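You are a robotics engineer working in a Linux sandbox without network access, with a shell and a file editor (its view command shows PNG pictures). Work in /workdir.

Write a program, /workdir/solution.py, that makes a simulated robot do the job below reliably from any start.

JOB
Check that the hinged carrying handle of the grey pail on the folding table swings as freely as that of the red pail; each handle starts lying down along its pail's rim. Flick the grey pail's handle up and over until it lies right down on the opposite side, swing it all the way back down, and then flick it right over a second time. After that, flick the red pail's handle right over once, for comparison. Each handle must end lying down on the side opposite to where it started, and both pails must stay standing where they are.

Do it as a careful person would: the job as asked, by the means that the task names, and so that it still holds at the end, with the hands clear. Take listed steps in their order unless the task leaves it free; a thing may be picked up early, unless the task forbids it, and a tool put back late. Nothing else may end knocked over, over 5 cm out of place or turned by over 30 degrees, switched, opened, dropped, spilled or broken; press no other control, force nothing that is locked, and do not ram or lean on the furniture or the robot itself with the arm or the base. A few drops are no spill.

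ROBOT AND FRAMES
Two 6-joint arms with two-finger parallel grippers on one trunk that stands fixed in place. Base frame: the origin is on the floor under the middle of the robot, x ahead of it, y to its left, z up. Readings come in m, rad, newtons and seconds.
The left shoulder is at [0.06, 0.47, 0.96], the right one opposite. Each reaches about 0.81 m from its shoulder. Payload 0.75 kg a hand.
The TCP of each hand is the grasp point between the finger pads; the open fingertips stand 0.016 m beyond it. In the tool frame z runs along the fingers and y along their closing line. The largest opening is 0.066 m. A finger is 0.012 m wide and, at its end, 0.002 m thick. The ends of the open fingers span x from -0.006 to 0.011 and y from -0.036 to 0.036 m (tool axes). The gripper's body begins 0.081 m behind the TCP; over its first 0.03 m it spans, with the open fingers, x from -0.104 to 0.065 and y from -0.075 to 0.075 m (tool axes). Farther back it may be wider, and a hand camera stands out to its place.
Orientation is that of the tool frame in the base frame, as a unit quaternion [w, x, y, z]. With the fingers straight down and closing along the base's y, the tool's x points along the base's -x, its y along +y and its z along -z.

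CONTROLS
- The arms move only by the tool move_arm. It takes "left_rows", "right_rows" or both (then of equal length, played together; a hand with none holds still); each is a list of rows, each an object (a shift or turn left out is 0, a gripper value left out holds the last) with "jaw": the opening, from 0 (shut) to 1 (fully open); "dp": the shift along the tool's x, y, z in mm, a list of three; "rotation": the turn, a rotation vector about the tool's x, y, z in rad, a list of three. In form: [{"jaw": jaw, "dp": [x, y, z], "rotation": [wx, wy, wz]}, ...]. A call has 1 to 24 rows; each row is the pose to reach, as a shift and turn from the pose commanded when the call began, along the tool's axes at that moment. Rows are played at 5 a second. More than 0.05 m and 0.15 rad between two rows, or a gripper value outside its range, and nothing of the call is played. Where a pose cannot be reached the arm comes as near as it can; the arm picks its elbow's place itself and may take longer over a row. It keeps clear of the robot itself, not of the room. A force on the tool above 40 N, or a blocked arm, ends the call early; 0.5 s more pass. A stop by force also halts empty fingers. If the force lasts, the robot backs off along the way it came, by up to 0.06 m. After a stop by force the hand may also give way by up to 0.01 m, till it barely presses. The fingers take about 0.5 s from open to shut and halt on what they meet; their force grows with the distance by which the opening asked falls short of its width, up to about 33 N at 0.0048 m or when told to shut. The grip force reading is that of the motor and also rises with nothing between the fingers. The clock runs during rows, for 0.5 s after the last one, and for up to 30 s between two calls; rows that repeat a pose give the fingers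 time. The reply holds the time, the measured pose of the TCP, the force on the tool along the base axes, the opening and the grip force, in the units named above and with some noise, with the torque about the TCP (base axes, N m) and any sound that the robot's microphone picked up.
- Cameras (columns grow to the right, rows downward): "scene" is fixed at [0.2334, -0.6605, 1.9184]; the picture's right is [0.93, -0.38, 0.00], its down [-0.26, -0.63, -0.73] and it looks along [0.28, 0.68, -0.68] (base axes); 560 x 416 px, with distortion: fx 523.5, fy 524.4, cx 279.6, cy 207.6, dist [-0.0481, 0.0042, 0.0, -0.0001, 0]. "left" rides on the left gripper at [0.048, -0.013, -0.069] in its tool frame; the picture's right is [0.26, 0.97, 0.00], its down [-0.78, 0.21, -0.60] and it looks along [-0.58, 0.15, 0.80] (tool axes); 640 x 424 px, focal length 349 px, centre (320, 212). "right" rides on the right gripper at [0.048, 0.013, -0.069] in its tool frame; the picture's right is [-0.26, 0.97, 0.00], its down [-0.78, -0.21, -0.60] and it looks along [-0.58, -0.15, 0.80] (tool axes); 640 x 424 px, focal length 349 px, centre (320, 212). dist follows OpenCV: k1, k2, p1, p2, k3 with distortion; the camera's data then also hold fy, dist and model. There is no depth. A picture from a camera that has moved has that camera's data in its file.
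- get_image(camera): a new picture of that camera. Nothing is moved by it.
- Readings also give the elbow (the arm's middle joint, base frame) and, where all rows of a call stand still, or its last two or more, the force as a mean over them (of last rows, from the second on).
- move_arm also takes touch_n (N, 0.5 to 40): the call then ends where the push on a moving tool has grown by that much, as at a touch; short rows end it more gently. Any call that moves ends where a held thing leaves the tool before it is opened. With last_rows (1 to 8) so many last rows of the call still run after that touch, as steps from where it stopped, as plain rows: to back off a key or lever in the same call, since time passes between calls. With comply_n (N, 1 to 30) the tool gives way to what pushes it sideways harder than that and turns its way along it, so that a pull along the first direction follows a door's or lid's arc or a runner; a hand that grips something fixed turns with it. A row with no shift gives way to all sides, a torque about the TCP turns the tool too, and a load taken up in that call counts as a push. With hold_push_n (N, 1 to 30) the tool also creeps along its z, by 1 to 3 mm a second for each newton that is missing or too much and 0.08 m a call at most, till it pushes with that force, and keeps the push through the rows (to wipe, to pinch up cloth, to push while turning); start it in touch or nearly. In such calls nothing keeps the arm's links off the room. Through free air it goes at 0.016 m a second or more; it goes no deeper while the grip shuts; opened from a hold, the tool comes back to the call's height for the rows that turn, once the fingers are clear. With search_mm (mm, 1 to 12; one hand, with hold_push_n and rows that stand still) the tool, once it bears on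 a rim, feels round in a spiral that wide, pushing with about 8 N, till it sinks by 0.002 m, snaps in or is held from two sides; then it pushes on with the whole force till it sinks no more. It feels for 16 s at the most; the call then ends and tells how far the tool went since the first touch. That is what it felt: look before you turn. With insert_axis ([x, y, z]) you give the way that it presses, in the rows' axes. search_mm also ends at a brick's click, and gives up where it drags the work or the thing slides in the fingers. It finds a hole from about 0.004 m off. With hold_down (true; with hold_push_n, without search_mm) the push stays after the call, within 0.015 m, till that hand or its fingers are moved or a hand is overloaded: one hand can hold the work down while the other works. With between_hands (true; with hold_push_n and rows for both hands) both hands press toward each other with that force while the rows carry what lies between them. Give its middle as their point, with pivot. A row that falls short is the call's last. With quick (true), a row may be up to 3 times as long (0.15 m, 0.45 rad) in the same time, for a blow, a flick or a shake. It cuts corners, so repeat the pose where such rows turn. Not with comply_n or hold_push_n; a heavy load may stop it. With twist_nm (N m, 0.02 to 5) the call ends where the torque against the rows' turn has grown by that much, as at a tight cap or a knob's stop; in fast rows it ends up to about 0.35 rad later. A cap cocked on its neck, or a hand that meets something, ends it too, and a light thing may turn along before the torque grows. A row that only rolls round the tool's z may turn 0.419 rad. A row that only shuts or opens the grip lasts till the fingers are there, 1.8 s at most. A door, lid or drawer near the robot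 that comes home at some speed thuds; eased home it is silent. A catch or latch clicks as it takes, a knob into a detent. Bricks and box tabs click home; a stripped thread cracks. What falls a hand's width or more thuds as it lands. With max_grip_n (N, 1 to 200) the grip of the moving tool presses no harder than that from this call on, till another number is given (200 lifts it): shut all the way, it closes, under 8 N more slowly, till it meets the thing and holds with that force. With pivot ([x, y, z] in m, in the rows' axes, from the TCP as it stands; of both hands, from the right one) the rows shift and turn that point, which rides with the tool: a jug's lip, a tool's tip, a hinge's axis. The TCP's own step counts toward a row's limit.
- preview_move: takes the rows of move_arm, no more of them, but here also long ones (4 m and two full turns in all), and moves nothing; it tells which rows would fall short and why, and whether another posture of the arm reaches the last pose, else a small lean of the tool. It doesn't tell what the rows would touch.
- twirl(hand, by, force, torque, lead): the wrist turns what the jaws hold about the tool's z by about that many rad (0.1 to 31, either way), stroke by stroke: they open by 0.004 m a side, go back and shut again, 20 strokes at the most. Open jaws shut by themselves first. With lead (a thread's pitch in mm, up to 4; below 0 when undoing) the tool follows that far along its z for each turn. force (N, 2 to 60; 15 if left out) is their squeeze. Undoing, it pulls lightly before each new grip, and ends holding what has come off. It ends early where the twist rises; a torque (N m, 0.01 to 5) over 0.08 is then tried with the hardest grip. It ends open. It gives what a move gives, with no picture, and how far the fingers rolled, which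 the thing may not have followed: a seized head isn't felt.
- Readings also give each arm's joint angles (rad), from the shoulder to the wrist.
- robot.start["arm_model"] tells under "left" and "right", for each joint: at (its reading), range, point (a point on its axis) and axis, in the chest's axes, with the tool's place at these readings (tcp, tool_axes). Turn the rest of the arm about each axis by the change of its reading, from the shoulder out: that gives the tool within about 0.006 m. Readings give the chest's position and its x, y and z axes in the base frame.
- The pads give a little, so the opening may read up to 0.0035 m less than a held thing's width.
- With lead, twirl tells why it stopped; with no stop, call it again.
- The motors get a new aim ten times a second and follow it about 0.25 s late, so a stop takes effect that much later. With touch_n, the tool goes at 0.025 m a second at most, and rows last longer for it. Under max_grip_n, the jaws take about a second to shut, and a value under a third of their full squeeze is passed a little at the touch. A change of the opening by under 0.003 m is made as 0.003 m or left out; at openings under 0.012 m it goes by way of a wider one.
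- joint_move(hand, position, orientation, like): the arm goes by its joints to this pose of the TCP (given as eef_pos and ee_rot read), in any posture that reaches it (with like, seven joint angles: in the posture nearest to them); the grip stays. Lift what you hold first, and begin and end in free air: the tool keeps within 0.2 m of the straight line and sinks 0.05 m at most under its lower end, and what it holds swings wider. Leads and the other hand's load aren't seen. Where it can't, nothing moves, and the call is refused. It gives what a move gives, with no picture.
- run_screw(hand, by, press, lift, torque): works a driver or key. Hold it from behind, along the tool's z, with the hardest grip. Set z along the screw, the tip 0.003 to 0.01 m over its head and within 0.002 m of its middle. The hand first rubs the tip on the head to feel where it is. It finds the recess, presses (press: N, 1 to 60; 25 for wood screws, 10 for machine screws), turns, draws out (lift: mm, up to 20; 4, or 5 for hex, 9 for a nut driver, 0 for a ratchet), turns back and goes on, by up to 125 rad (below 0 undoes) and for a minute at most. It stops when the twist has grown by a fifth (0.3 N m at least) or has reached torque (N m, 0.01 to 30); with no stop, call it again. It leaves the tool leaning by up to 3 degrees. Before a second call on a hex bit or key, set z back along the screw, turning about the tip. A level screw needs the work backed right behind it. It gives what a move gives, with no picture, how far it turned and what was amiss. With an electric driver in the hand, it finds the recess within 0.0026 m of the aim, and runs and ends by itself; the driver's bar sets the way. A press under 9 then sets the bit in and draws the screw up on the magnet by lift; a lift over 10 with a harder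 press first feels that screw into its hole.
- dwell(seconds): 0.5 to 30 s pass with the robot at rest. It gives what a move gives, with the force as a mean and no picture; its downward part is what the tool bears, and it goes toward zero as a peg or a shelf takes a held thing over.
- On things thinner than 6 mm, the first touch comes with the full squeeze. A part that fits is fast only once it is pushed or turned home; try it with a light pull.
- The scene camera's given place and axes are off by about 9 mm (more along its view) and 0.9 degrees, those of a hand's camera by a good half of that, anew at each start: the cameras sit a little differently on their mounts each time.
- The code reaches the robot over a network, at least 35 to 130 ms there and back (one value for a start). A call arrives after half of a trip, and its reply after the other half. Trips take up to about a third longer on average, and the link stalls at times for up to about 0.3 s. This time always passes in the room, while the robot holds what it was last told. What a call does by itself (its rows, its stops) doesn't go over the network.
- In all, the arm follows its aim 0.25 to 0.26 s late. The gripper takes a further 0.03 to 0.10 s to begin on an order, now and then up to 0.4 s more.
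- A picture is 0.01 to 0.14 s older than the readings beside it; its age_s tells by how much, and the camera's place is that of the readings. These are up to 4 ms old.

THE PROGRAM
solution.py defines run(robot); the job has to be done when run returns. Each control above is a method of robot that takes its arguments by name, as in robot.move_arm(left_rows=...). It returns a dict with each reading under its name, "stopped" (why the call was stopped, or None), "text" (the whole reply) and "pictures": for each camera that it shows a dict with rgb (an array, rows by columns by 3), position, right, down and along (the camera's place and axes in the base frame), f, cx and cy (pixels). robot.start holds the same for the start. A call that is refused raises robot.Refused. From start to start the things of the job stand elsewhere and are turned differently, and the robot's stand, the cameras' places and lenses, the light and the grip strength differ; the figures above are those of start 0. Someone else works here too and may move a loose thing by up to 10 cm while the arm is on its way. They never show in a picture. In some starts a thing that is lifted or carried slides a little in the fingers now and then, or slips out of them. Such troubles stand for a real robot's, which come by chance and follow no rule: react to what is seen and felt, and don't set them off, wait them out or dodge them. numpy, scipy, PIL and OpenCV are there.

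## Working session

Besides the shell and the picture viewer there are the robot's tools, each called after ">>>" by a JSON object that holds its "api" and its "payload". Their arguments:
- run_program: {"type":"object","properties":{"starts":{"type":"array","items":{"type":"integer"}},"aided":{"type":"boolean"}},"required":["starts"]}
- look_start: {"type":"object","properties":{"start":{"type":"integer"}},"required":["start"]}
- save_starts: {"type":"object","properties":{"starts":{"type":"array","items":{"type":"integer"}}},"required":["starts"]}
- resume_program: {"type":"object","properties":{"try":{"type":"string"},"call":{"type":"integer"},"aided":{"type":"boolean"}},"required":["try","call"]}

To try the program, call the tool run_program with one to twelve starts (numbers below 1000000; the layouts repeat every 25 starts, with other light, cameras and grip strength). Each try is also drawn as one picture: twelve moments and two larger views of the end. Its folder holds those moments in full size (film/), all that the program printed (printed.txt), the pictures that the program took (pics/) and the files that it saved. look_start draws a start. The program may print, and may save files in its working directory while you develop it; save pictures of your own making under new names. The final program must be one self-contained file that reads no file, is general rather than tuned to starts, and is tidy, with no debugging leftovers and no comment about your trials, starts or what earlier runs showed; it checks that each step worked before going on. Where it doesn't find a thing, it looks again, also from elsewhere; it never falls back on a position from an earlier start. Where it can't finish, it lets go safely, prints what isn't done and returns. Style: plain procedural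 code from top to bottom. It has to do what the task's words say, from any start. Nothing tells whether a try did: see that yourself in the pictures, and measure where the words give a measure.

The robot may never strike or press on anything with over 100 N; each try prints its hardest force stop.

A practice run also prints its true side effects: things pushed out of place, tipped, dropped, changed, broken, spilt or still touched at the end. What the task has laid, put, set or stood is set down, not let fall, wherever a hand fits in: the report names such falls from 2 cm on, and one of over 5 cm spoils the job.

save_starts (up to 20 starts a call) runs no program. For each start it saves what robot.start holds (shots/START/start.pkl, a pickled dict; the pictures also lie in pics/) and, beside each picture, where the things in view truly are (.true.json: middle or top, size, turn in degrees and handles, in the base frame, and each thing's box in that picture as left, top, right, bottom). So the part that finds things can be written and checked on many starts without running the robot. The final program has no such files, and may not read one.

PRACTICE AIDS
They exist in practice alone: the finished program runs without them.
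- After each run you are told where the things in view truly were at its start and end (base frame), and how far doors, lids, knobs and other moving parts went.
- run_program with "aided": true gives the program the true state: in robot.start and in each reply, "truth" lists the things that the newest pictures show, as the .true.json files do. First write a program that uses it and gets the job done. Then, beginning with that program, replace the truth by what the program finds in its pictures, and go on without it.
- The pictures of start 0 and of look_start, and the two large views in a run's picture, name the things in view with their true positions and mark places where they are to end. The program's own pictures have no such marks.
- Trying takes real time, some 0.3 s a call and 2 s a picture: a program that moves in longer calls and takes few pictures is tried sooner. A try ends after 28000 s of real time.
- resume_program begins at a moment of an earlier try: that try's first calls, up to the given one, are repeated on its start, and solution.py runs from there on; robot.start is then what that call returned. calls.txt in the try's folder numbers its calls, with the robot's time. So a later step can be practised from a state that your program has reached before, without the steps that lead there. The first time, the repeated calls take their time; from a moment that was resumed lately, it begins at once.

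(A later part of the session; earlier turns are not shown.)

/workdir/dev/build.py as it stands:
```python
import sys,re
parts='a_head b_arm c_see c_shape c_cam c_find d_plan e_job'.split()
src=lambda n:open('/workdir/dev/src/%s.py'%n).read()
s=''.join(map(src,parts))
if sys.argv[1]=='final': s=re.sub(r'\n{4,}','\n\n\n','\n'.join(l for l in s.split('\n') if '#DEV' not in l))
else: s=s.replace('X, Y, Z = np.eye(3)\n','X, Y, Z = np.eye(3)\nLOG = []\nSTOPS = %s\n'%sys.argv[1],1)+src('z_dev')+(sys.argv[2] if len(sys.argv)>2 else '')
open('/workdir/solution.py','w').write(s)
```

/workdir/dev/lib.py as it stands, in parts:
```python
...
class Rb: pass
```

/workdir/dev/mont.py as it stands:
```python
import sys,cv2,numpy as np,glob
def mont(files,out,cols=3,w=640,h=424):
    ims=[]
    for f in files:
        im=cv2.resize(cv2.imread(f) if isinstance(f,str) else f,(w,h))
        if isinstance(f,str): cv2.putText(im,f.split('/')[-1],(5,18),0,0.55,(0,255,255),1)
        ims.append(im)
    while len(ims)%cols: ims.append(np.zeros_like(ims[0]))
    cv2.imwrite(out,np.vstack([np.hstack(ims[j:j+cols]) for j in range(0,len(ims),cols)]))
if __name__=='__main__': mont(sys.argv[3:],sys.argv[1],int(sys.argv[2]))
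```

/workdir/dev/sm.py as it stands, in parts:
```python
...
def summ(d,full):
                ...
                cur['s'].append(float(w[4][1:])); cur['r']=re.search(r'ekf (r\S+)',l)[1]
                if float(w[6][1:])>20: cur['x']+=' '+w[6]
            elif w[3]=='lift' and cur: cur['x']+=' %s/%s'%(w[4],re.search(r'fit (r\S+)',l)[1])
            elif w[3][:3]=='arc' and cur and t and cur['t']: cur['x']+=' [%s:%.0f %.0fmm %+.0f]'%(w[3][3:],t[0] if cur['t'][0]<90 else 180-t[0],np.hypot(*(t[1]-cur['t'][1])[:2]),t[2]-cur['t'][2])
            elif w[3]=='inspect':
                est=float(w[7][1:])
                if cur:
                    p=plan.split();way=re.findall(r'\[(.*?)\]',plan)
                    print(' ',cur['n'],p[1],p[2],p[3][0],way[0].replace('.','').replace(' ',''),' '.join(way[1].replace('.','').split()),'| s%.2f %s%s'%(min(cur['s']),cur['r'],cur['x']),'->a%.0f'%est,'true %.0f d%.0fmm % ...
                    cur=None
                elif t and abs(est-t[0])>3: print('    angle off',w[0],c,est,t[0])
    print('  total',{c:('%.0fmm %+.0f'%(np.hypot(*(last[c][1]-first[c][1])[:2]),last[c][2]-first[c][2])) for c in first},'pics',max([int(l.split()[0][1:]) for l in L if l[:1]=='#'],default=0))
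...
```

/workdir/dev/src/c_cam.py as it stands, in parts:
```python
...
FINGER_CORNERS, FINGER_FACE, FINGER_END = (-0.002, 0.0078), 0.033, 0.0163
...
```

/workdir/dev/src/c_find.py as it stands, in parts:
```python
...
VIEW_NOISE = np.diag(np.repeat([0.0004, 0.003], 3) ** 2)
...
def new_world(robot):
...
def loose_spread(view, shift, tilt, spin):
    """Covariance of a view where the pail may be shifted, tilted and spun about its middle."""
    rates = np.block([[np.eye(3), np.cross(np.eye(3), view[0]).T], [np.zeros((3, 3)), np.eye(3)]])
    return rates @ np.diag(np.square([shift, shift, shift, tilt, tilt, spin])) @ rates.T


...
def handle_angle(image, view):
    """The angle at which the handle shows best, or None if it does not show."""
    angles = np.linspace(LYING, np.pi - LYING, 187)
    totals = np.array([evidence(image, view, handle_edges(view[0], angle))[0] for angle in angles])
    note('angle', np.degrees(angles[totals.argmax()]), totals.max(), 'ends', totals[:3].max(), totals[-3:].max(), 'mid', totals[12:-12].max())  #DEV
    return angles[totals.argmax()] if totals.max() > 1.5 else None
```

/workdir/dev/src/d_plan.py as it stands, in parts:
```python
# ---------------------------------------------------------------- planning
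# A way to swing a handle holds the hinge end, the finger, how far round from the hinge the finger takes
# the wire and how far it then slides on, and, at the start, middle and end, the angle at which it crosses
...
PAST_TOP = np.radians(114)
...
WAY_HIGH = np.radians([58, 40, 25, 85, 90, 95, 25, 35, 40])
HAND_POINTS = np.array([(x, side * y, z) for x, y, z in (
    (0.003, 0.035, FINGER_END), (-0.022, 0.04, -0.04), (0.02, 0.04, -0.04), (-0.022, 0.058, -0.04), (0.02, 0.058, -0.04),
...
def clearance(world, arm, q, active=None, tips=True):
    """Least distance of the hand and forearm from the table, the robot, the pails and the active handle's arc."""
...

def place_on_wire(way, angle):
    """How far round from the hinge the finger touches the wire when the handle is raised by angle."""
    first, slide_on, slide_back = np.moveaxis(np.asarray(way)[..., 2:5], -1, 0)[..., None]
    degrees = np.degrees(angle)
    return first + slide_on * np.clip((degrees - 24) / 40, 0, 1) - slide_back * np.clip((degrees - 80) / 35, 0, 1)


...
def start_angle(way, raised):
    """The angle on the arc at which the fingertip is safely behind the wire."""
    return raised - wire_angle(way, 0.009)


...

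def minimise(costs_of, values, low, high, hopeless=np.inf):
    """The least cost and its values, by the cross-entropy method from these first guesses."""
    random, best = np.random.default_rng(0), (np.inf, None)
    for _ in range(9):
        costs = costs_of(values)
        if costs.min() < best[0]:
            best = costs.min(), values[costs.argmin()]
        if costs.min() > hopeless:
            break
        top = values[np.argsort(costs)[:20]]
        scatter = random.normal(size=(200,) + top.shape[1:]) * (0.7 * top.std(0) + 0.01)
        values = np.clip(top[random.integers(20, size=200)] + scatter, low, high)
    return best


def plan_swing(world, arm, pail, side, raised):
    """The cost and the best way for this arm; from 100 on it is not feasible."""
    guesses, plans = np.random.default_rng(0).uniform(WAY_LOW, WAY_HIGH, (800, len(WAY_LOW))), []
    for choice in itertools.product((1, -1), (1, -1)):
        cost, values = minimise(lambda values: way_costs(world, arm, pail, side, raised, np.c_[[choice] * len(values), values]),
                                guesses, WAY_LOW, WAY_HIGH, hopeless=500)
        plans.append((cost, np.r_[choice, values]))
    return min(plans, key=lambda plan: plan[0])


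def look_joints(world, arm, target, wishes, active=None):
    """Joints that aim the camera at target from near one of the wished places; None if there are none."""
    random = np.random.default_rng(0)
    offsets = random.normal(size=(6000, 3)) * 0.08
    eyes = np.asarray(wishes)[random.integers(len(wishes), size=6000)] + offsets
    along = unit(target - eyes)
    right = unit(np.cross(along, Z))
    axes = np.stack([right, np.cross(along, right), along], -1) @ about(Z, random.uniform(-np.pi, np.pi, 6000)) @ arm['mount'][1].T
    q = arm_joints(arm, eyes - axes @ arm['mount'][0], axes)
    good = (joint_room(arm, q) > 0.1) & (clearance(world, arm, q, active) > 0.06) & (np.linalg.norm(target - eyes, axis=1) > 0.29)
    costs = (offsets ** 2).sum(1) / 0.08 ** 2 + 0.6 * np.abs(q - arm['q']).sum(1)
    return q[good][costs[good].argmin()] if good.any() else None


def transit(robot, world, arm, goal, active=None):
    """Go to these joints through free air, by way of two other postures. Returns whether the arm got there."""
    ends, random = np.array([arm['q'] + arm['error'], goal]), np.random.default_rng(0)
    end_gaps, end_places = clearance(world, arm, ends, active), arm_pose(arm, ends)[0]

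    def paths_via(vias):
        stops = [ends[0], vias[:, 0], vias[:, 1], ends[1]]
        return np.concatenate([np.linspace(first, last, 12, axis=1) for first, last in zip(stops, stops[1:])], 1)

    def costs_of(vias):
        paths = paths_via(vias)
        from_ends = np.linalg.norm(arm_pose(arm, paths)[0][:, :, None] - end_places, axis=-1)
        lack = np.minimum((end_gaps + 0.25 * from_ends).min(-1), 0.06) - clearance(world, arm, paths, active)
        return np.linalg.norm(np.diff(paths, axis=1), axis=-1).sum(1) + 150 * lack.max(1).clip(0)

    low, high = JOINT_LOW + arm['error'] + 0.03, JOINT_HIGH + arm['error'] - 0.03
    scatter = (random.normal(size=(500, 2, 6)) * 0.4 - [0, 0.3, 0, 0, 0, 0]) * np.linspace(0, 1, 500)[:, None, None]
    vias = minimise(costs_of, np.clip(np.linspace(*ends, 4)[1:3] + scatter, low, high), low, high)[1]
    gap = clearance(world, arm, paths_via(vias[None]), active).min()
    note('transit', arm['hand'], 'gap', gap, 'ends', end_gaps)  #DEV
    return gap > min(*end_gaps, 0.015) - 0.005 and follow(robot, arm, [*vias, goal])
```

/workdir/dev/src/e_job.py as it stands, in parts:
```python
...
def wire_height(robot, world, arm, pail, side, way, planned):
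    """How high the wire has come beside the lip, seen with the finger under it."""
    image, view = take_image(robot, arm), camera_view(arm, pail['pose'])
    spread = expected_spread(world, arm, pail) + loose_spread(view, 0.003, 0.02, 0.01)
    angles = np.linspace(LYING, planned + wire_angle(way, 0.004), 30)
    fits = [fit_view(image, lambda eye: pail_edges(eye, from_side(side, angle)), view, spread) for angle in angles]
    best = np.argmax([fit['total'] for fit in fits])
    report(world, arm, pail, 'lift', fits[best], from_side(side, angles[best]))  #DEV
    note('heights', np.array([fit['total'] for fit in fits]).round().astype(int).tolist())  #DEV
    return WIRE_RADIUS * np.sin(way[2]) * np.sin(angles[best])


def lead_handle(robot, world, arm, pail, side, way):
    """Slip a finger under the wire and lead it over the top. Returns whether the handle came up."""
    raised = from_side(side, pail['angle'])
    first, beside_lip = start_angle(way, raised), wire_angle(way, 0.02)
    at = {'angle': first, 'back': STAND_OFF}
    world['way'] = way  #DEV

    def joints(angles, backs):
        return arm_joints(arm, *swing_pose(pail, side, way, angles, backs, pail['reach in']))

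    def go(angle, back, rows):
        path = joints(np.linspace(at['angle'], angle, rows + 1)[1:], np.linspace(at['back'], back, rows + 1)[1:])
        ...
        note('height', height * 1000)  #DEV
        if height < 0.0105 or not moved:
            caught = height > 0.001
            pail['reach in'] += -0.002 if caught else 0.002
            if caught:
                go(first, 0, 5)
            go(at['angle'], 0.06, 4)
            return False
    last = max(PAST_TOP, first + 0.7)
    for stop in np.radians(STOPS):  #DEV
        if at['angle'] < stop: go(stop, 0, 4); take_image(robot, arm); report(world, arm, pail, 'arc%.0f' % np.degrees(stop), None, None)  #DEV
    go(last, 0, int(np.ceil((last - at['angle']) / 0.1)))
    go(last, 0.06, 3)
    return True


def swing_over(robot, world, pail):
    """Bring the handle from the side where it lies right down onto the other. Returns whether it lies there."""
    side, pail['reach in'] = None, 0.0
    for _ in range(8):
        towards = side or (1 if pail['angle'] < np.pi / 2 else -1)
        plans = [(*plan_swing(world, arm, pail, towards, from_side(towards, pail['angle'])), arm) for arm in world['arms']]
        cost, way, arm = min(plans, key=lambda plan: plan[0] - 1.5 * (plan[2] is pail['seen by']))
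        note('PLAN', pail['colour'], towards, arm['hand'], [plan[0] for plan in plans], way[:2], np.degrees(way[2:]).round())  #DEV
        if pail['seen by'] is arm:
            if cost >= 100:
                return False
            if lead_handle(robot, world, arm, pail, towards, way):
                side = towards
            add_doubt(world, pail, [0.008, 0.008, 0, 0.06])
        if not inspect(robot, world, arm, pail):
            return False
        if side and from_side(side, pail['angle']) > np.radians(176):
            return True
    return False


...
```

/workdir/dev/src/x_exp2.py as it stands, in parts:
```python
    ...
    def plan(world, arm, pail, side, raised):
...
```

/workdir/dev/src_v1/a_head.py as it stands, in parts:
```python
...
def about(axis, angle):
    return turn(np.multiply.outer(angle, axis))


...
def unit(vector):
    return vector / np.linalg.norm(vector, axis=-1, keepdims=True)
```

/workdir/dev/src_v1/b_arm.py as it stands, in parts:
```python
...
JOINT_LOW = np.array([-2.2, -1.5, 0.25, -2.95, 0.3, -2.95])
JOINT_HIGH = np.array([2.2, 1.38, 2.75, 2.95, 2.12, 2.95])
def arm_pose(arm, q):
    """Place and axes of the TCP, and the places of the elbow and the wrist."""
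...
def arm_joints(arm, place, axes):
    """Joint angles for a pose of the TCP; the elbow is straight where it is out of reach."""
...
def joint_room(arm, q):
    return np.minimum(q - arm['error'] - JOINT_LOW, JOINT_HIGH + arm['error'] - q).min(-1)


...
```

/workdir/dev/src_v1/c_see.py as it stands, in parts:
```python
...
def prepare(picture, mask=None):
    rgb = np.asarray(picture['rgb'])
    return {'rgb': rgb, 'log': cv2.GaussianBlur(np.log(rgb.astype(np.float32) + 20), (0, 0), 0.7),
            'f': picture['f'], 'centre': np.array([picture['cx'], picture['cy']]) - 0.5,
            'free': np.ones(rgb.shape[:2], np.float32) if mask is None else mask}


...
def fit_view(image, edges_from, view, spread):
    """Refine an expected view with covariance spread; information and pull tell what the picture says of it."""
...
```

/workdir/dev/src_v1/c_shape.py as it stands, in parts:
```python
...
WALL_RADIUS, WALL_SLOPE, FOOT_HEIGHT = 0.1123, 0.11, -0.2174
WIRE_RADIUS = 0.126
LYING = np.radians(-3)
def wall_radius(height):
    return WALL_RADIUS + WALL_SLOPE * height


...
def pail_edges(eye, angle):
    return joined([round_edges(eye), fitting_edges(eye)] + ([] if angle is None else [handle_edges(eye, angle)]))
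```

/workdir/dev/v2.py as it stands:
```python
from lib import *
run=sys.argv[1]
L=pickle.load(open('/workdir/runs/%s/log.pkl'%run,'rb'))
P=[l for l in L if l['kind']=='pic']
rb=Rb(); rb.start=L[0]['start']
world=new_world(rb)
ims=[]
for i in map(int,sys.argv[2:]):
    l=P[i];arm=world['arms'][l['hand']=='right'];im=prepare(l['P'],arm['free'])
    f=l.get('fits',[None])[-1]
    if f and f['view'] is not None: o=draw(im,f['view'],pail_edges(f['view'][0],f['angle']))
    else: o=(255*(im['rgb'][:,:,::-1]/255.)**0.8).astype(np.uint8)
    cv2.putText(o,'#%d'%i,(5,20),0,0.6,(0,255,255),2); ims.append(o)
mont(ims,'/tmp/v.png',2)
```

```bash
cd /workdir/dev; python - <<'E'
s=open('src/d_plan.py').read()
def rep(a,b):
    global s
    assert s.count(a)==1,(a,s.count(a))
    s=s.replace(a,b)
i=s.index('# A way to');j=s.index('HAND_POINTS =')
s=s[:i]+'''# A way to swing a handle holds the end of the hinge, the finger, and a table. For four angles of the handle,
# the table tells how far round from the hinge the finger touches the wire, at what angle it crosses the wire,
# and how far it is tilted like a hook. The farther from the hinge it pushes, the less it drags the light pail.

WORK_MIDDLE = np.array([0.55, 0.0, 1.1])
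WIRE_TOUCH, CORNER_RADIUS, DEEPENING, STAND_OFF = 0.003, 0.1215, 0.016, 0.09
HINGE_FRICTION, FINGER_FRICTION = 0.19, 0.6
WAY_ANGLES = np.radians([24, 55, 88, 114])
WAY_LOW = np.radians([[20, 24, -4], [25, 15, -6], [25, 15, -20], [20, 15, -35]])
WAY_HIGH = np.radians([[58, 85, 25], [58, 90, 30], [58, 90, 35], [58, 95, 40]])
'''+s[j:]
i=s.index('def place_on_wire');j=s.index('def minimise')
s=s[:i]+'''def read_table(table, angles):
    """The place on the wire, the crossing and the hook at these angles of the handle."""
    rows = np.interp(angles, WAY_ANGLES, np.arange(4))
    return np.moveaxis(np.maximum(1 - np.abs(rows[..., None] - np.arange(4)), 0) @ table, -1, 0)


def swing_pose(pail, side, way, angles, backs=0.0, reach_in=0.0):
    """Poses of the TCP with the handle raised from this side by angles, drawn back along the fingers by backs."""
    end, finger, table = way
    around, cross, hook = read_table(table, angles)[..., None]
    angles, frame = np.asarray(angles)[..., None], about(Z, pail['pose'][3])
    lying, hinge = side * frame[:, 0], end * frame[:, 1]
    bow, ahead = np.cos(angles) * lying + np.sin(angles) * Z, np.cos(angles) * Z - np.sin(angles) * lying
    outward, along = np.sin(around) * bow + np.cos(around) * hinge, np.cos(around) * bow - np.sin(around) * hinge
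    face, inward = np.cos(hook) * ahead + np.sin(hook) * outward, np.sin(hook) * ahead - np.cos(hook) * outward
    z = np.cos(cross) * along + np.sin(cross) * inward
    x = np.cross(finger * face, z)
    first_around, first_hook = table[..., :1, :1], table[..., :1, 2:]
    depth = ((WIRE_RADIUS - WIRE_TOUCH * np.sin(first_hook) - CORNER_RADIUS + reach_in) / np.cos(first_hook)
             + DEEPENING * np.maximum(around - first_around, 0))
    corner = pail['pose'][:3] + WIRE_RADIUS * outward - WIRE_TOUCH * face + depth * inward
    deepest = FINGER_CORNERS[int(side * end * finger < 0)]
    place = corner - deepest * x + FINGER_FACE * face - (FINGER_END + np.asarray(backs)[..., None]) * z
    return place, np.stack([x, finger * face, z], -1)


def wire_angle(way, height):
    """The handle's angle at which the wire is at this height where the finger takes it."""
    return np.arcsin(height / (WIRE_RADIUS * np.sin(way[2][..., 0, 0])))


def swing_range(way, raised):
    """The angles between which the finger goes: from safely behind the wire till well past the top."""
    first = raised - wire_angle(way, 0.009)
    return first, np.maximum(WAY_ANGLES[-1], first + 0.7)


def drag_on_pail(table, angles):
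    """The moment that would spin the pail about the far side of its foot, in units of the handle's weight moment."""
    around, _, hook = read_table(table, angles)
    push, foot = (np.cos(angles) + HINGE_FRICTION) / (WIRE_RADIUS * np.sin(around)), wall_radius(FOOT_HEIGHT)
    relief = FINGER_FRICTION * (WIRE_RADIUS + foot * np.cos(around)) + np.tan(hook) * foot * np.sin(around)
    return push * (np.sin(angles) * (WIRE_RADIUS * np.cos(around) + foot) - np.cos(angles) * relief)


def way_costs(world, arm, pail, side, raised, way):
    """The cost of each of the way's tables; from 100 on it is not feasible."""
    _, finger, tables = way
    first, last = swing_range(way, raised)
    angles = first[:, None] + (last - first)[:, None] * np.r_[0, 0, np.linspace(0, 1, 12), 1]
    place, axes = swing_pose(pail, side, way, angles, np.r_[STAND_OFF, 0.04, np.zeros(12), 0.05])
    q = arm_joints(arm, place, axes)
    short = np.linalg.norm(arm_pose(arm, q)[0] - place, axis=-1).max(1)
    room, gap = joint_room(arm, q).min(1), clearance(world, arm, q, pail, tips=False).min(1)
    leading = place + axes @ [0, FINGER_FACE * finger, FINGER_END] - pail['pose'][:3]
    lip_gap = np.hypot(np.hypot(leading[..., 0], leading[..., 1]) - 0.12, np.maximum(leading[..., 2] - 0.015, 0)).min(1)
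    travel = np.abs(np.diff(q, axis=1))
    head_on = (unit(axes[:, 2] @ (arm['mount'][0] - FINGER_END * Z)) * unit(place[:, 2] - pail['pose'][:3])).sum(1)
    around, cross, hook = np.degrees(tables).T
    slide = np.diff(around, axis=0)
    wishes = [(54 - around[0]) / 14, *slide / 25, *np.minimum(slide[:2], 0), *np.diff(cross, axis=0) / 50,
              np.maximum(50 - cross[0], 0) / 17, *(50 - cross[1:]) / 60,
              *(18 - hook) / np.c_[[15, 13, 30, 60]], *np.minimum(hook[:2], 0) / 3,
              np.maximum(drag_on_pail(tables, angles).max(1) - 0.5, 0) / 0.08, np.maximum(head_on - 0.6, 0) / 0.3,
              np.maximum(0.2 - room, 0) / 0.12, np.maximum(0.025 - gap, 0) / 0.015]
    faults = [short * 20, -room * 2, (0.005 - gap) * 20, (0.012 - lip_gap) * 20, travel.max((1, 2)) - 0.7]
    fault = np.maximum(faults, 0).sum(0)
    return np.square(wishes).sum(0) + 0.3 * travel.sum((1, 2)) + np.where(fault > 1e-6, 100 + 300 * fault, 0)


'''+s[j:]
rep('''def minimise(costs_of, values, low, high, hopeless=np.inf):''','''def minimise(costs_of, values, low, high, rounds):''')
rep("    for _ in range(9):\n","    for left in range(rounds, 0, -1):\n")
rep("if costs.min() > hopeless:","if best[0] > 100 + 30 * left:")
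i=s.index('def plan_swing');j=s.index('def look_joints')
s=s[:i]+'''def plan_swing(world, arm, pail, side, raised):
    """The cost and the best way for this arm."""
    parts = np.random.default_rng(0).uniform(size=(600, 2, 3))
    guesses, plans = WAY_LOW + (WAY_HIGH - WAY_LOW) * np.linspace(parts[:, 0], parts[:, 1], 4, axis=1), []
    for end, finger in itertools.product((1, -1), (1, -1)):
        cost, table = minimise(lambda tables: way_costs(world, arm, pail, side, raised, (end, finger, tables)),
                               guesses, WAY_LOW, WAY_HIGH, 22)
        plans.append((cost, (end, finger, table)))
    return min(plans, key=lambda plan: plan[0])


'''+s[j:]
rep("low, high), low, high)[1]","low, high), low, high, 8)[1]")
open('src/d_plan.py','w').write(s)

s=open('src/e_job.py').read()
rep("first, beside_lip = start_angle(way, raised), wire_angle(way, 0.02)","(first, last), beside_lip = swing_range(way, raised), wire_angle(way, 0.02)")
rep("    last = max(PAST_TOP, first + 0.7)\n","")
rep("np.sin(way[2]) * np.sin(angles[best])","np.sin(way[2][0, 0]) * np.sin(angles[best])")
rep("way[:2], np.degrees(way[2:]).round())","'[%d%d]' % way[:2], '[%s]' % ' '.join('/'.join('%.0f' % v for v in row) for row in np.degrees(way[2].T)))")
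open('src/e_job.py','w').write(s)
s=open('src/c_find.py').read()
rep('''    """The angle at which the handle shows best, or None if it does not show."""
''','''    """The likeliest angle of the handle, which lies down by itself; None if the handle does not show."""
''')
rep("    return angles[totals.argmax()] if totals.max() > 1.5 else None","    totals[[0, -1]] += 3\n    return angles[totals.argmax()] if totals.max() > 3 else None")
open('src/c_find.py','w').write(s)
E
cat > tplan2.py <<'E'
from lib import *
W=pickle.load(open('worlds.pkl','rb'))
for n in range(int(sys.argv[1]),15,2):
    w=W[n];g,r=w['pails']
    for nm,p,side in (('g+',g,1),('g-',g,-1),('r+',r,1)):
        t0=time.time();pl=[plan_swing(w,a,p,side,LYING) for a in w['arms']];k=int(pl[1][0]<pl[0][0]);c,way=pl[k];a=w['arms'][k]
        th=np.linspace(-0.15,2,30);q=arm_joints(a,*swing_pose(p,side,way,th))
        if c>float(sys.argv[2]): print('%2d'%n,nm,'LR'[k],'%.1f/%.0f'%(c,pl[1-k][0]),'%d%d'%way[:2],' '.join('/'.join('%.0f' % v for v in row) for row in np.degrees(way[2].T)),'drag %.2f bend %.2f room %.2f gap %.3f %.1fs'%(drag_on_pail(way[2],th).max(),q[:,2].min(),joint_room(a,q).min(),clearance(w,a,q,p,False).min(),time.time()-t0),flush=True)
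E
cat > /tmp/chk.py <<'E'
from lib import *
W=pickle.load(open('worlds.pkl','rb'));p=W[0]['pails'][0]
for side,end,finger in itertools.product((1,-1),repeat=3):
    pl,ax=swing_pose(p,side,(end,finger,np.radians([[40,45,10]]*4)),[0.0])
    print([round(1e3*np.linalg.norm(pl[0]+ax[0]@[x,-finger*FINGER_FACE,FINGER_END]-p['pose'][:3]),1) for x in FINGER_CORNERS],end=' ')
E
PYTHONPATH=. python /tmp/chk.py; echo;  export OMP_NUM_THREADS=1; (python tplan2.py 0 7 > /tmp/a.txt & python tplan2.py 1 7 > /tmp/b.txt; wait); sort -n /tmp/a.txt /tmp/b.txt
```

```text
 1 r+ R 7.5/596 -11 40/50/57/53 34/27/31/40 15/10/6/14 drag 0.61 bend 0.41 room 0.16 gap 0.008 1.2s
 3 r+ R 29.5/645 -11 31/41/50/53 27/20/25/77 12/0/-15/-35 drag 0.82 bend 0.31 room 0.06 gap 0.005 1.0s
 5 g+ L 8.6/333 1-1 42/53/58/54 31/22/30/51 18/9/3/9 drag 0.58 bend 0.38 room 0.13 gap 0.005 1.7s
 6 g+ L 27.3/604 1-1 27/42/49/58 30/21/28/48 13/-1/-11/-16 drag 0.81 bend 0.34 room 0.09 gap 0.005 1.0s
 6 g- L 7.6/9 1-1 47/51/51/26 62/61/51/57 18/22/35/38 drag 0.59 bend 0.36 room 0.11 gap 0.012 1.6s
 9 g+ L 7.0/606 1-1 43/52/58/58 33/23/31/30 17/11/10/5 drag 0.58 bend 0.40 room 0.15 gap 0.005 1.3s
11 g+ L 10.2/11 -11 33/55/58/55 24/33/40/61 7/20/19/23 drag 0.53 bend 0.92 room 0.53 gap 0.005 1.6s
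12 r+ R 12.1/229 -11 39/51/58/53 31/25/32/58 16/12/0/-29 drag 0.60 bend 0.36 room 0.01 gap 0.006 1.7s
13 r+ R 125.4/153 -11 22/29/29/20 24/22/25/90 11/-1/-20/-33 drag 1.32 bend 0.25 room 0.00 gap 0.005 1.4s
14 g+ L 7.4/13 -11 44/55/57/58 25/32/43/44 5/22/17/24 drag 0.53 bend 0.84 room 0.44 gap 0.006 1.6sTraceback (most recent call last):
  File "/tmp/chk.py", line 1, in <module>
    from lib import *
  File "/workdir/dev/lib.py", line 3, in <module>
    for _f in 'a_head b_arm c_see c_shape c_cam c_find d_plan e_job'.split(): exec(compile(open('/workdir/dev/src/%s.py'%_f).read(),_f,'exec'))
                                                                              ~~~~^^^^^^^^^^^^^^^^^^^^^^^^^^^^^^^^^^^^^^^^^^^^^^^^^^^^^^^^^^^^^
  File "a_head", line 9, in <module>
    im=cv2.resize(im,None,fx=z,fy=z,interpolation=cv2.INTER_CUBIC)
    ^^^^^^
ModuleNotFoundError: No module named 'cv2'
```

```bash
cd /workdir/dev; cp /tmp/chk.py chk.py; python chk.py; echo; cat > t9.py <<'E'
from lib import *
W=pickle.load(open('worlds.pkl','rb'))
w=W[13];p=w['pails'][1];a=w['arms'][0]
al,cr=np.meshgrid(np.arange(20,61,4),np.arange(15,96,10),indexing='ij')
for hk in (10,-4):
  rows=[[] for _ in al]
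  for th in(-8,10,24,35,45,55,70,88,114):
    T=np.radians(np.stack([al.ravel(),cr.ravel(),0*al.ravel()+hk],-1))[:,None].repeat(4,1)
    pl,ax=swing_pose(p,1,(1,1,T),np.full((len(T),1),np.radians(th)))
    q=arm_joints(a,pl,ax)
    short=np.linalg.norm(arm_pose(a,q)[0]-pl,axis=-1)[:,0]>1e-4;room=joint_room(a,q)[:,0]
    lim=np.minimum(q-JOINT_LOW,JOINT_HIGH-q)[:,0].argmin(1)
    gap=clearance(w,a,q,p,False)[:,0]; w2=dict(w,pails=[p]);g2=clearance(w2,a,q,p,False)[:,0]
    ch=np.where(short,'R',np.where(room<0,lim.astype(str),np.where(g2<0.005,'a',np.where(gap<0.005,'o','.')))).reshape(al.shape)
    for r,c in zip(rows,ch): r.append(''.join(c))
  print('hook',hk,'th -8,10,24,35,45,55,70,88,114; cols cross 15..95')
  for x,r in zip(al[:,0],rows): print(x,' '.join(r))
E
python t9.py
```

```text
[np.float64(121.5), np.float64(128.6)] [np.float64(128.6), np.float64(121.5)] [np.float64(128.6), np.float64(121.5)] [np.float64(121.5), np.float64(128.6)] [np.float64(128.6), np.float64(121.5)] [np.float64(121.5), np.float64(128.6)] [np.float64(121.5), np.float64(128.6)] [np.float64(128.6), np.float64(121.5)] 
hook 10 th -8,10,24,35,45,55,70,88,114; cols cross 15..95
20 aa.o3oooo aa.o3oooo aa.o3oooo aa.o3oooo aa.3ooooo aa33ooooo 3333ooooo 33aoooo.o aaoooooo.
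24 aaoo3oooo aaooooooo aao3ooooo aao3ooooo aao3ooooo aa33ooooo 333oooo.o 3aooooo.o aaoooo4..
28 aaoooooo5 aao3oooo5 aao3ooooR aao3ooooR aa33ooooR aa3oooooR 333oooooR 3aoooo..2 aaooo....
32 aao3ooo5R aao3ooo5R aaooooo5R aa3oooo5R aa3oooooR a33oooooR 33oooo.oR 3aooo...R aaoo.4..2
36 aaooooo5R aa3ooooRR aa3ooooRR aa3ooooRR aa3ooooRR a33ooooRR 33ooo..RR 3aooo..RR aao.....R
40 aa3ooo5RR aa3ooo5RR aa3ooo5RR aaooooRRR a3ooooRRR a3ooooRRR 33ooo.RRR aaoo...RR aa..4..RR
44 a4ooo52RR aaooo5RRR a3ooo5RRR a3ooo5RRR a3ooo5RRR 33ooo.RRR 3aoo..RRR aao...RRR aa.4..2RR
48 43oo55RRR a3oooRRRR a3oooRRRR a3oooRRRR aaoooRRRR 3aoo.RRRR 3ao..RRRR aao..RRRR aa.4..RRR
52 44oo5RRRR 44oo5RRRR a4oo2RRRR aaooRRRRR 3aooRRRRR 3a.oRRRRR 3a..RRRRR aa...RRRR aa44.RRRR
56 44o5RRRRR 44o5RRRRR 34o5RRRRR 34o5RRRRR 34o5RRRRR 3ao2RRRRR aa..RRRRR aa..RRRRR aa4.2RRRR
60 4a55RRRRR 4a5RRRRRR 4a5RRRRRR 4a5RRRRRR 4aoRRRRRR 4aoRRRRRR a4.RRRRRR a4.RRRRRR a44.RRRRR
hook -4 th -8,10,24,35,45,55,70,88,114; cols cross 15..95
20 a..444555 a..o44o55 a..oo4oo5 aa.oo4oo5 aa.o344o5 aa.o344o5 aa333.4o5 33333o445 aaaooo345
24 a.o44o555 a.oo4oo55 a.oo34o55 aa.o34o55 aa.o34o55 aaoo34o.5 aa33344.5 3333344.5 aaaoo.445
28 a.o445552 a.o44o55R a.oo4o55R aaoo4oo5R aao344o5R aao344o5R a333.4.5R 3333.4455 aa...4455
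32 ao44o55oR aoo44o52R aoo34o52R aoo34o5RR aao34o52R aao34o.5R a33344.5R 333.44.5R aa...4555
36 ao44555RR ao44o55RR aoo4o55RR aoo44o5RR aoo44o5RR aa344.5RR 333.4.5RR 333.445RR aa..4455R
40 a44455oRR ao3455RRR ao34o5RRR ao34o5RRR ao34o5RRR ao34o5RRR 33344.RRR 33.44.5RR aa..4552R
44 a44555RRR a44o5oRRR a44o52RRR ao4452RRR ao44o5RRR a344.5RRR 33.4.5RRR 33.445RRR a..4455RR
48 44455RRRR a4455RRRR a44o5RRRR a34o5RRRR a34o5RRRR a34o5RRRR 3344.RRRR 3.44.2RRR a..455RRR
52 4455oRRRR 4455RRRRR 4445RRRRR a445RRRRR a445RRRRR 344.RRRRR 344.2RRRR a.445RRRR a.4452RRR
56 455oRRRRR 4452RRRRR 4452RRRRR 4452RRRRR 34o2RRRRR 34.5RRRRR 3445RRRRR a44.RRRRR a.445RRRR
60 45oRRRRRR 455RRRRRR 445RRRRRR 445RRRRRR 445RRRRRR 445RRRRRR 44.RRRRRR a4.RRRRRR a44.RRRRR
```

```bash
cd /workdir/dev; sed -i "s/way\[0\].replace('.','').replace(' ','')/way[0]/" sm.py; python build.py "[45,70]"
```

```text
(no output)
```

>>> {"api": "run_program", "payload": {"starts": [3,6,12,11], "aided": true}}

```text
start 3: the program ran to its end; ended at 235 s after 95 calls; force stops 0; side effects: none; picture: runs/020_start3/film.png
truly, at the start (base frame, m): well pail handle middle [0.672, 0.149, 1.094], turned to 93.0 degrees (shut 93.0, open -93.0); flush pail handle middle [0.685, -0.14, 1.094], turned to 93.0 degrees (shut 93.0, open -93.0); flush pail middle [0.576, -0.178, 1.0], turned 109.0 degrees
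truly, at the end (base frame, m): well pail handle middle [0.441, 0.138, 1.094], turned to -93.0 degrees (shut 93.0, open -93.0); flush pail handle middle [0.457, -0.218, 1.094], turned to -93.0 degrees (shut 93.0, open -93.0); flush pail middle [0.568, -0.185, 1.0], turned 107.0 degrees
truly, parts that move: well pail handle turns from 93 (shut) to -93 (open) degrees: 93 at the start, -93 to 93 on the way, -93 at the end; flush pail handle turns from 93 (shut) to -93 (open) degrees: 93 at the start, -93 to 93 on the way, -93 at the end
Done: flick the grey pail's handle over
Done: swing the grey pail's handle back
Done: flick the grey pail's handle over a second time
Done: flick the red pail's handle over

start 6: the program ran to its end; ended at 333 s after 121 calls; force stops 0; side effects: well pail was pushed out of place; picture: runs/020_start6/film.png
truly, at the start (base frame, m): well pail handle middle [0.686, 0.119, 1.094], turned to 93.0 degrees (shut 93.0, open -93.0); flush pail handle middle [0.647, -0.198, 1.094], turned to 93.0 degrees (shut 93.0, open -93.0); flush pail middle [0.532, -0.187, 1.0], turned 85.0 degrees
truly, at the end (base frame, m): well pail handle middle [0.441, 0.261, 1.094], turned to -93.0 degrees (shut 93.0, open -93.0); flush pail handle middle [0.417, -0.177, 1.094], turned to -93.0 degrees (shut 93.0, open -93.0); flush pail middle [0.533, -0.187, 1.0], turned 85.0 degrees; well pail middle [0.521, 0.178, 1.0], turned 44.0 degrees
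truly, parts that move: well pail handle turns from 93 (shut) to -93 (open) degrees: 93 at the start, -93 to 93 on the way, -93 at the end; flush pail handle turns from 93 (shut) to -93 (open) degrees: 93 at the start, -93 to 93 on the way, -93 at the end; moth block drawer slides from 0 (shut) to 270 (open) mm: 0 at the start, 0 to 0 on the way, 0 at the end
Done: flick the grey pail's handle over
Done: swing the grey pail's handle back
Done: flick the grey pail's handle over a second time
Done: flick the red pail's handle over

start 12: the program ran to its end; ended at 241 s after 93 calls; force stops 0; side effects: none; picture: runs/020_start12/film.png
truly, at the start (base frame, m): well pail handle middle [0.539, 0.075, 1.094], turned to 93.0 degrees (shut 93.0, open -93.0); flush pail handle middle [0.587, -0.214, 1.094], turned to 93.0 degrees (shut 93.0, open -93.0); flush pail middle [0.482, -0.263, 1.0], turned 115.0 degrees; well pail middle [0.426, 0.102, 1.0], turned 77.0 degrees; soap bar drawer middle [0.435, -0.312, 0.776], slid to 0.0 (shut 0.0, open 0.27)
truly, at the end (base frame, m): well pail handle middle [0.317, 0.132, 1.094], turned to -93.0 degrees (shut 93.0, open -93.0); flush pail handle middle [0.373, -0.312, 1.094], turned to -93.0 degrees (shut 93.0, open -93.0); flush pail middle [0.48, -0.269, 1.0], turned 112.0 degrees; well pail middle [0.429, 0.102, 1.0], turned 75.0 degrees; soap bar drawer middle [0.435, -0.312, 0.776], slid to 0.0 (shut 0.0, open 0.27)
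truly, parts that move: well pail handle turns from 93 (shut) to -93 (open) degrees: 93 at the start, -93 to 93 on the way, -93 at the end; flush pail handle turns from 93 (shut) to -93 (open) degrees: 93 at the start, -93 to 93 on the way, -93 at the end; soap bar drawer slides from 0 (shut) to 270 (open) mm: 0 at the start, 0 to 0 on the way, 0 at the end; moth block drawer slides from 0 (shut) to 270 (open) mm: 0 at the start, 0 to 0 on the way, 0 at the end
Done: flick the grey pail's handle over
Done: swing the grey pail's handle back
Done: flick the grey pail's handle over a second time
Done: flick the red pail's handle over

start 11: the program ran to its end; ended at 223 s after 90 calls; force stops 0; side effects: none; picture: runs/020_start11/film.png
truly, at the start (base frame, m): well pail handle middle [0.518, -0.002, 1.094], turned to 93.0 degrees (shut 93.0, open -93.0); flush pail handle middle [0.57, -0.224, 1.094], turned to 93.0 degrees (shut 93.0, open -93.0); flush pail middle [0.458, -0.196, 1.0], turned 76.0 degrees; well pail middle [0.5, 0.112, 1.0], turned 9.0 degrees
truly, at the end (base frame, m): well pail handle middle [0.476, 0.22, 1.094], turned to -93.0 degrees (shut 93.0, open -93.0); flush pail handle middle [0.356, -0.178, 1.094], turned to -93.0 degrees (shut 93.0, open -93.0); flush pail middle [0.463, -0.222, 1.0], turned 68.0 degrees; well pail middle [0.502, 0.108, 1.0], turned 13.0 degrees
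truly, parts that move: well pail handle turns from 93 (shut) to -93 (open) degrees: 93 at the start, -93 to 93 on the way, -93 at the end; flush pail handle turns from 93 (shut) to -93 (open) degrees: 93 at the start, -93 to 93 on the way, -93 at the end; soap bar drawer slides from 0 (shut) to 270 (open) mm: 0 at the start, 0 to 0 on the way, 0 at the end
Done: flick the grey pail's handle over
Done: swing the grey pail's handle back
Done: flick the grey pail's handle over a second time
Done: flick the red pail's handle over
```

```bash
cd /workdir/dev; python sm.py 020
```

```text
== 020_start11 4 done
  #2 grey 1 l -11 33/53/58/56 24/33/46/39 9/16/15/27 | s0.19 r120.1 s0.18/r120.9 h20.1 [45:46 2mm +2] [70:72 3mm +2] ->a183 true 183 d2mm +2
  #10 grey -1 l -11 52/58/58/56 50/47/47/52 15/18/18/30 | s0.16 r120.1 s0.21/r122.1 h17.0 [45:47 2mm -1] [70:71 2mm -1] ->a-3 true -3 d2mm -1
  #18 grey 1 l -11 33/53/58/54 24/37/55/53 9/22/14/32 | s0.21 r120.3 s0.19/r120.5 h18.3 [45:47 4mm +3] [70:73 4mm +3] ->a183 true 183 d4mm +3
  #28 red 1 r -11 54/58/58/58 54/49/54/59 15/18/16/28 | s0.19 r120.5 s0.23/r115.9 h11.9 [45:46 24mm -5] [70:73 25mm -5] ->a183 true 183 d26mm -8
  total {'grey': '4mm +4', 'red': '26mm -8'} pics 35
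== 020_start12 4 done
  #2 grey 1 l 1-1 49/55/58/58 46/41/45/50 13/16/21/19 | s0.22 r121.5 s0.21/r119.2 h17.0 [45:46 1mm -1] [70:71 1mm -1] ->a183 true 183 d1mm -1
  #10 grey -1 l 1-1 53/57/58/49 53/49/48/53 16/18/22/27 | s0.18 r120.7 s0.23/r122.1 h18.0 [45:45 0mm +0] [70:69 0mm +0] ->a-3 true -3 d1mm +0
  #18 grey 1 l 1-1 48/56/58/54 44/38/45/45 15/14/14/20 | s0.22 r121.7 s0.22/r118.5 h20.0 [45:44 1mm -1] [70:72 2mm -1] ->a183 true 183 d2mm -1
  #28 red 1 r -11 39/51/58/55 31/26/28/65 14/12/-7/-2 | s0.28 r120.1 s0.19/r121.6 h19.1 [45:39 7mm -4] [70:64 7mm -3] ->a183 true 183 d6mm -3
  total {'grey': '3mm -2', 'red': '6mm -3'} pics 35
== 020_start3 4 done
  #2 grey 1 l 1-1 47/53/58/58 39/34/43/47 14/16/19/23 | s0.24 r120.3 s0.22/r119.5 h16.1 [45:44 1mm +0] [70:72 1mm -1] ->a183 true 183 d1mm -1
  #10 grey -1 l 1-1 54/57/57/49 50/47/45/46 17/17/22/28 | s0.21 r120.1 s0.23/r120.1 h16.9 [45:45 2mm +0] [70:71 3mm +1] ->a-3 true -3 d3mm +0
  #18 grey 1 l 1-1 47/54/58/57 40/34/41/48 13/14/15/25 | s0.23 r120.8 s0.25/r121.1 h14.1 [45:44 1mm +0] [70:70 1mm +0] ->a183 true 183 d1mm +0
  #29 red 1 r -11 28/40/49/58 28/20/27/53 13/-2/-17/-19 | s0.24 r120.9 s0.21/r120.6 h15.7 [45:43 1mm +0] [70:60 7mm -4] ->a183 true 183 d11mm -2
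  total {'grey': '3mm -1', 'red': '11mm -2'} pics 36
== 020_start6 4 done
  #2 grey 1 l 1-1 32/41/51/37 24/22/24/64 7/2/-14/-35 | s0.30 r120.9 s0.26/r121.4 h16.5 [45:42 2mm +2] [70:63 7mm +5] ->a183 true 183 d61mm -30
  #10 grey -1 l -11 54/58/58/46 71/58/53/60 19/16/24/40 | s0.11 r199.6 ->a183 true 183 d0mm +0
  #12 grey -1 l -11 56/58/58/43 67/61/62/60 19/17/30/39 | s0.12 r198.7 ->a183 true 183 d0mm +0
  #14 grey -1 l -11 53/57/57/42 74/67/61/57 18/19/32/34 | s0.11 r199.6 ->a183 true 183 d0mm +0
  #16 grey -1 l -11 54/55/56/44 70/60/64/60 17/18/28/36 | s0.14 r119.5 s0.24/r114.9 h15.9 [45:44 2mm +1] [70:69 2mm +1] ->a-3 true -3 d2mm +1
  #24 grey 1 l -11 32/50/58/51 35/25/27/37 23/10/6/-6 | s0.18 r120.5 s0.20/r120.0 h17.4 [45:45 1mm +1] [70:71 1mm +1] ->a183 true 183 d1mm +1
    angle off #32 red 9.0 -3.0
  #34 red 1 r -11 50/57/58/58 42/40/49/51 12/18/20/31 | s0.30 r120.3 s0.28/r121.0 h14.0 [45:45 1mm +0] [70:70 1mm +0] ->a183 true 183 d1mm +0
  total {'grey': '60mm -28', 'red': '1mm +0'} pics 41
```

```bash
cd /workdir/dev; python v2.py 020_start11 31 32; cp /tmp/v.png /tmp/v1.png; python v2.py 020_start6 10 20 32 31; python -c "
import cv2,numpy as np
cv2.imwrite('/tmp/v.png',np.vstack([cv2.imread('/tmp/v1.png'),cv2.imread('/tmp/v.png')]))"; grep -A1 -E '^#(28|29|30|31|32|33) ' ../runs/020_start11/notes.txt | grep -v '^--' | cut -c1-150; grep -B3 -E '^#(32) ' ../runs/020_start6/notes.txt | cut -c1-150;  grep -E '^#(10|16|17|18|19|20) ' ../runs/020_start6/notes.txt | cut -c1-150
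```

```text
#28 red r track s0.24 T21 u0 a-3.0 ekf r194.8 z-36.5 fit r194.8 z-36.6 drv[-0.7  1.4  1.3] | true -3.0 [0.458, -0.196, 1.1] -14
#29 red r track s0.25 T25 u0 a-3.0 ekf r153.3 z-26.0 fit r153.3 z-26.0 drv[ 0.2 -0.2 -0.8] | true -3.0 [0.458, -0.196, 1.1] -14
#30 red r track s0.20 T17 u1 a-3.0 ekf r132.2 z-18.8 fit r132.1 z-18.6 drv[0.5 0.4 0.2] | true -3.0 [0.458, -0.196, 1.1] -14
#31 red r track s0.19 T14 u1 a-3.0 ekf r120.5 z-15.9 fit r120.4 z-15.7 drv[-0.4 -0.2 -0.4] | true -3.0 [0.458, -0.196, 1.1] -14
#32 red r lift s0.23 T27 u6 a6.7 ekf r118.7 z13.1 fit r115.9 z8.7 drv[-0.5  1.5 -4.3] | true 5.9 [0.457, -0.196, 1.102] -14
heights (18 16 12 17 18 18 18 14 20 16 13 18 13 20 24 26 21 27 9 22 24 25 17 17 11 18 12 16 16 18)
#33 red r arc45 ekf r122.7 z71.7 drv[ 1.1 -0.9  1.2] | true 45.6 [0.469, -0.217, 1.1] -19
#34 red r arc70 ekf r120.9 z95.7 drv[-0.2 -0.4  0.2] | true 73.3 [0.469, -0.218, 1.1] -19
turn ((-6 46.8 0.293) (-66 34.1 0.215) (-246 33.3 0.214))
angle 9.0 3.1 ends -0.293 -4.1 mid 3.1
inspect chi 3.3
#32 red r inspect s0.29 T49 u0 a9.0 pose [ 0.536 -0.188  1.101] -5.1 err [ 10.  -1.  -2. -35. -12. -46.] | true -3.0 [0.532, -0.187, 1.1] -5
#10 grey l track s0.11 T2 u2 a183.0 ekf r199.6 z-50.9 fit r198.4 z-49.8 drv[ 0.9  1.9 -1.4] | true 183.0 [0.521, 0.181, 1.1] -48
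#16 grey l track s0.15 T10 u2 a183.0 ekf r202.0 z-45.4 fit r201.9 z-45.1 drv[-1.6  1.   1. ] | true 183.0 [0.521, 0.181, 1.1] -48
#17 grey l track s0.14 T9 u1 a183.0 ekf r154.3 z-28.8 fit r154.3 z-28.5 drv[1.2 0.9 0.3] | true 183.0 [0.521, 0.181, 1.1] -48
#18 grey l track s0.18 T19 u1 a183.0 ekf r133.0 z-19.3 fit r132.9 z-19.2 drv[0.2 0.6 1.1] | true 183.0 [0.521, 0.181, 1.1] -48
#19 grey l track s0.20 T24 u1 a183.0 ekf r119.5 z-15.5 fit r119.6 z-15.5 drv[ 0.8  0.  -0.2] | true 183.0 [0.521, 0.181, 1.1] -48
#20 grey l lift s0.24 T34 u6 a171.0 ekf r120.5 z15.2 fit r114.9 z12.9 drv[-0.3 -0.6 -2.3] | true 170.2 [0.521, 0.181, 1.1] -47
```

View /tmp/v.png

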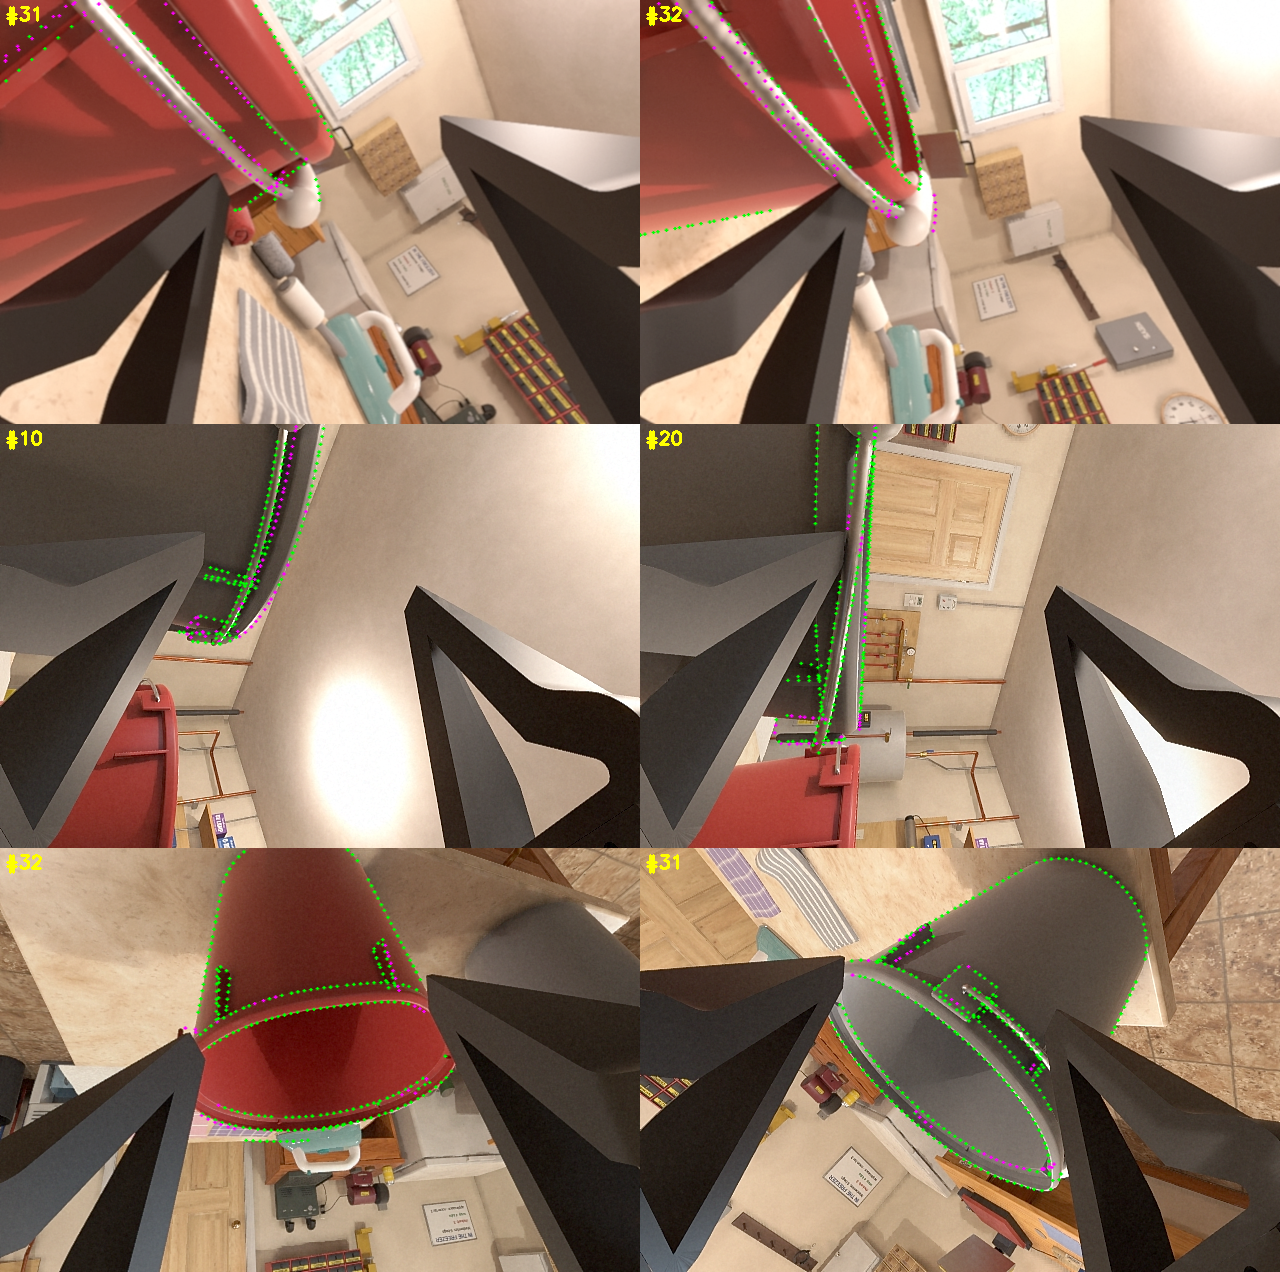

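```bash
cd /workdir/dev; cat > t10.py <<'E'
from lib import *
rnd=np.random.default_rng(1);R=[]
for run in sys.argv[1:]:
    L=pickle.load(open('/workdir/runs/%s/log.pkl'%run,'rb'))
    P=[l for l in L if l['kind']=='pic']
    rb=Rb(); rb.start=L[0]['start']; world=new_world(rb);prev=None
    for i,l in enumerate(P):
        arm=world['arms'][l['hand']=='right']
        for f in l.get('fits',[]):
            if f['tag']=='track':
                im=prepare(l['P'],arm['free']);v=f['view'];a=f['angle']
                sp=lambda v:loose_spread(v,0.002,0.006,0.015)+VIEW_NOISE
                g=fit_view(im,lambda e:pail_edges(e,a),v,sp(v));row=[prev!='track',g['score'],g['total']]
                for d in(0.02,0.04,0.08):
                    t=rnd.uniform(0,6.28);w=(v[0]+d*np.array([np.cos(t),np.sin(t),0]),v[1])
                    g=fit_view(im,lambda e:pail_edges(e,a),w,sp(w));row+=[g['score'],g['total']]
                R.append(row)
            prev=f['tag']
R=np.array(R,float)
for k in(1,0): print(k,(R[:,0]==k).sum());print(np.percentile(R[R[:,0]==k,1:],[0,10,50,90,100],axis=0))
E
python t10.py 020_start6 020_start11 020_start3 020_start12 019_start13
```

```text
1 28
[[  0.11   2.23   0.02 -10.86   0.   -21.75  -0.03 -28.4 ]
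 [  0.14   7.83   0.04  -9.17   0.03 -13.39   0.01 -18.52]
 [  0.24  23.29   0.08  -4.61   0.06  -4.96   0.04 -10.9 ]
 [  0.32  37.18   0.17  14.41   0.14   6.93   0.1    0.51]
 [  0.33  40.77   0.23  18.67   0.24  19.12   0.15   6.94]]
0 75
[[  0.14   9.89  -0.01 -27.19  -0.   -25.72   0.   -27.91]
 [  0.2   23.09   0.05 -11.89   0.03 -14.21   0.01 -15.48]
 [  0.24  32.42   0.1    0.28   0.07  -4.52   0.06  -6.08]
 [  0.31  48.93   0.16  13.77   0.12   4.64   0.1    1.87]
 [  0.35  55.08   0.26  30.79   0.18  10.67   0.15   6.67]]
```

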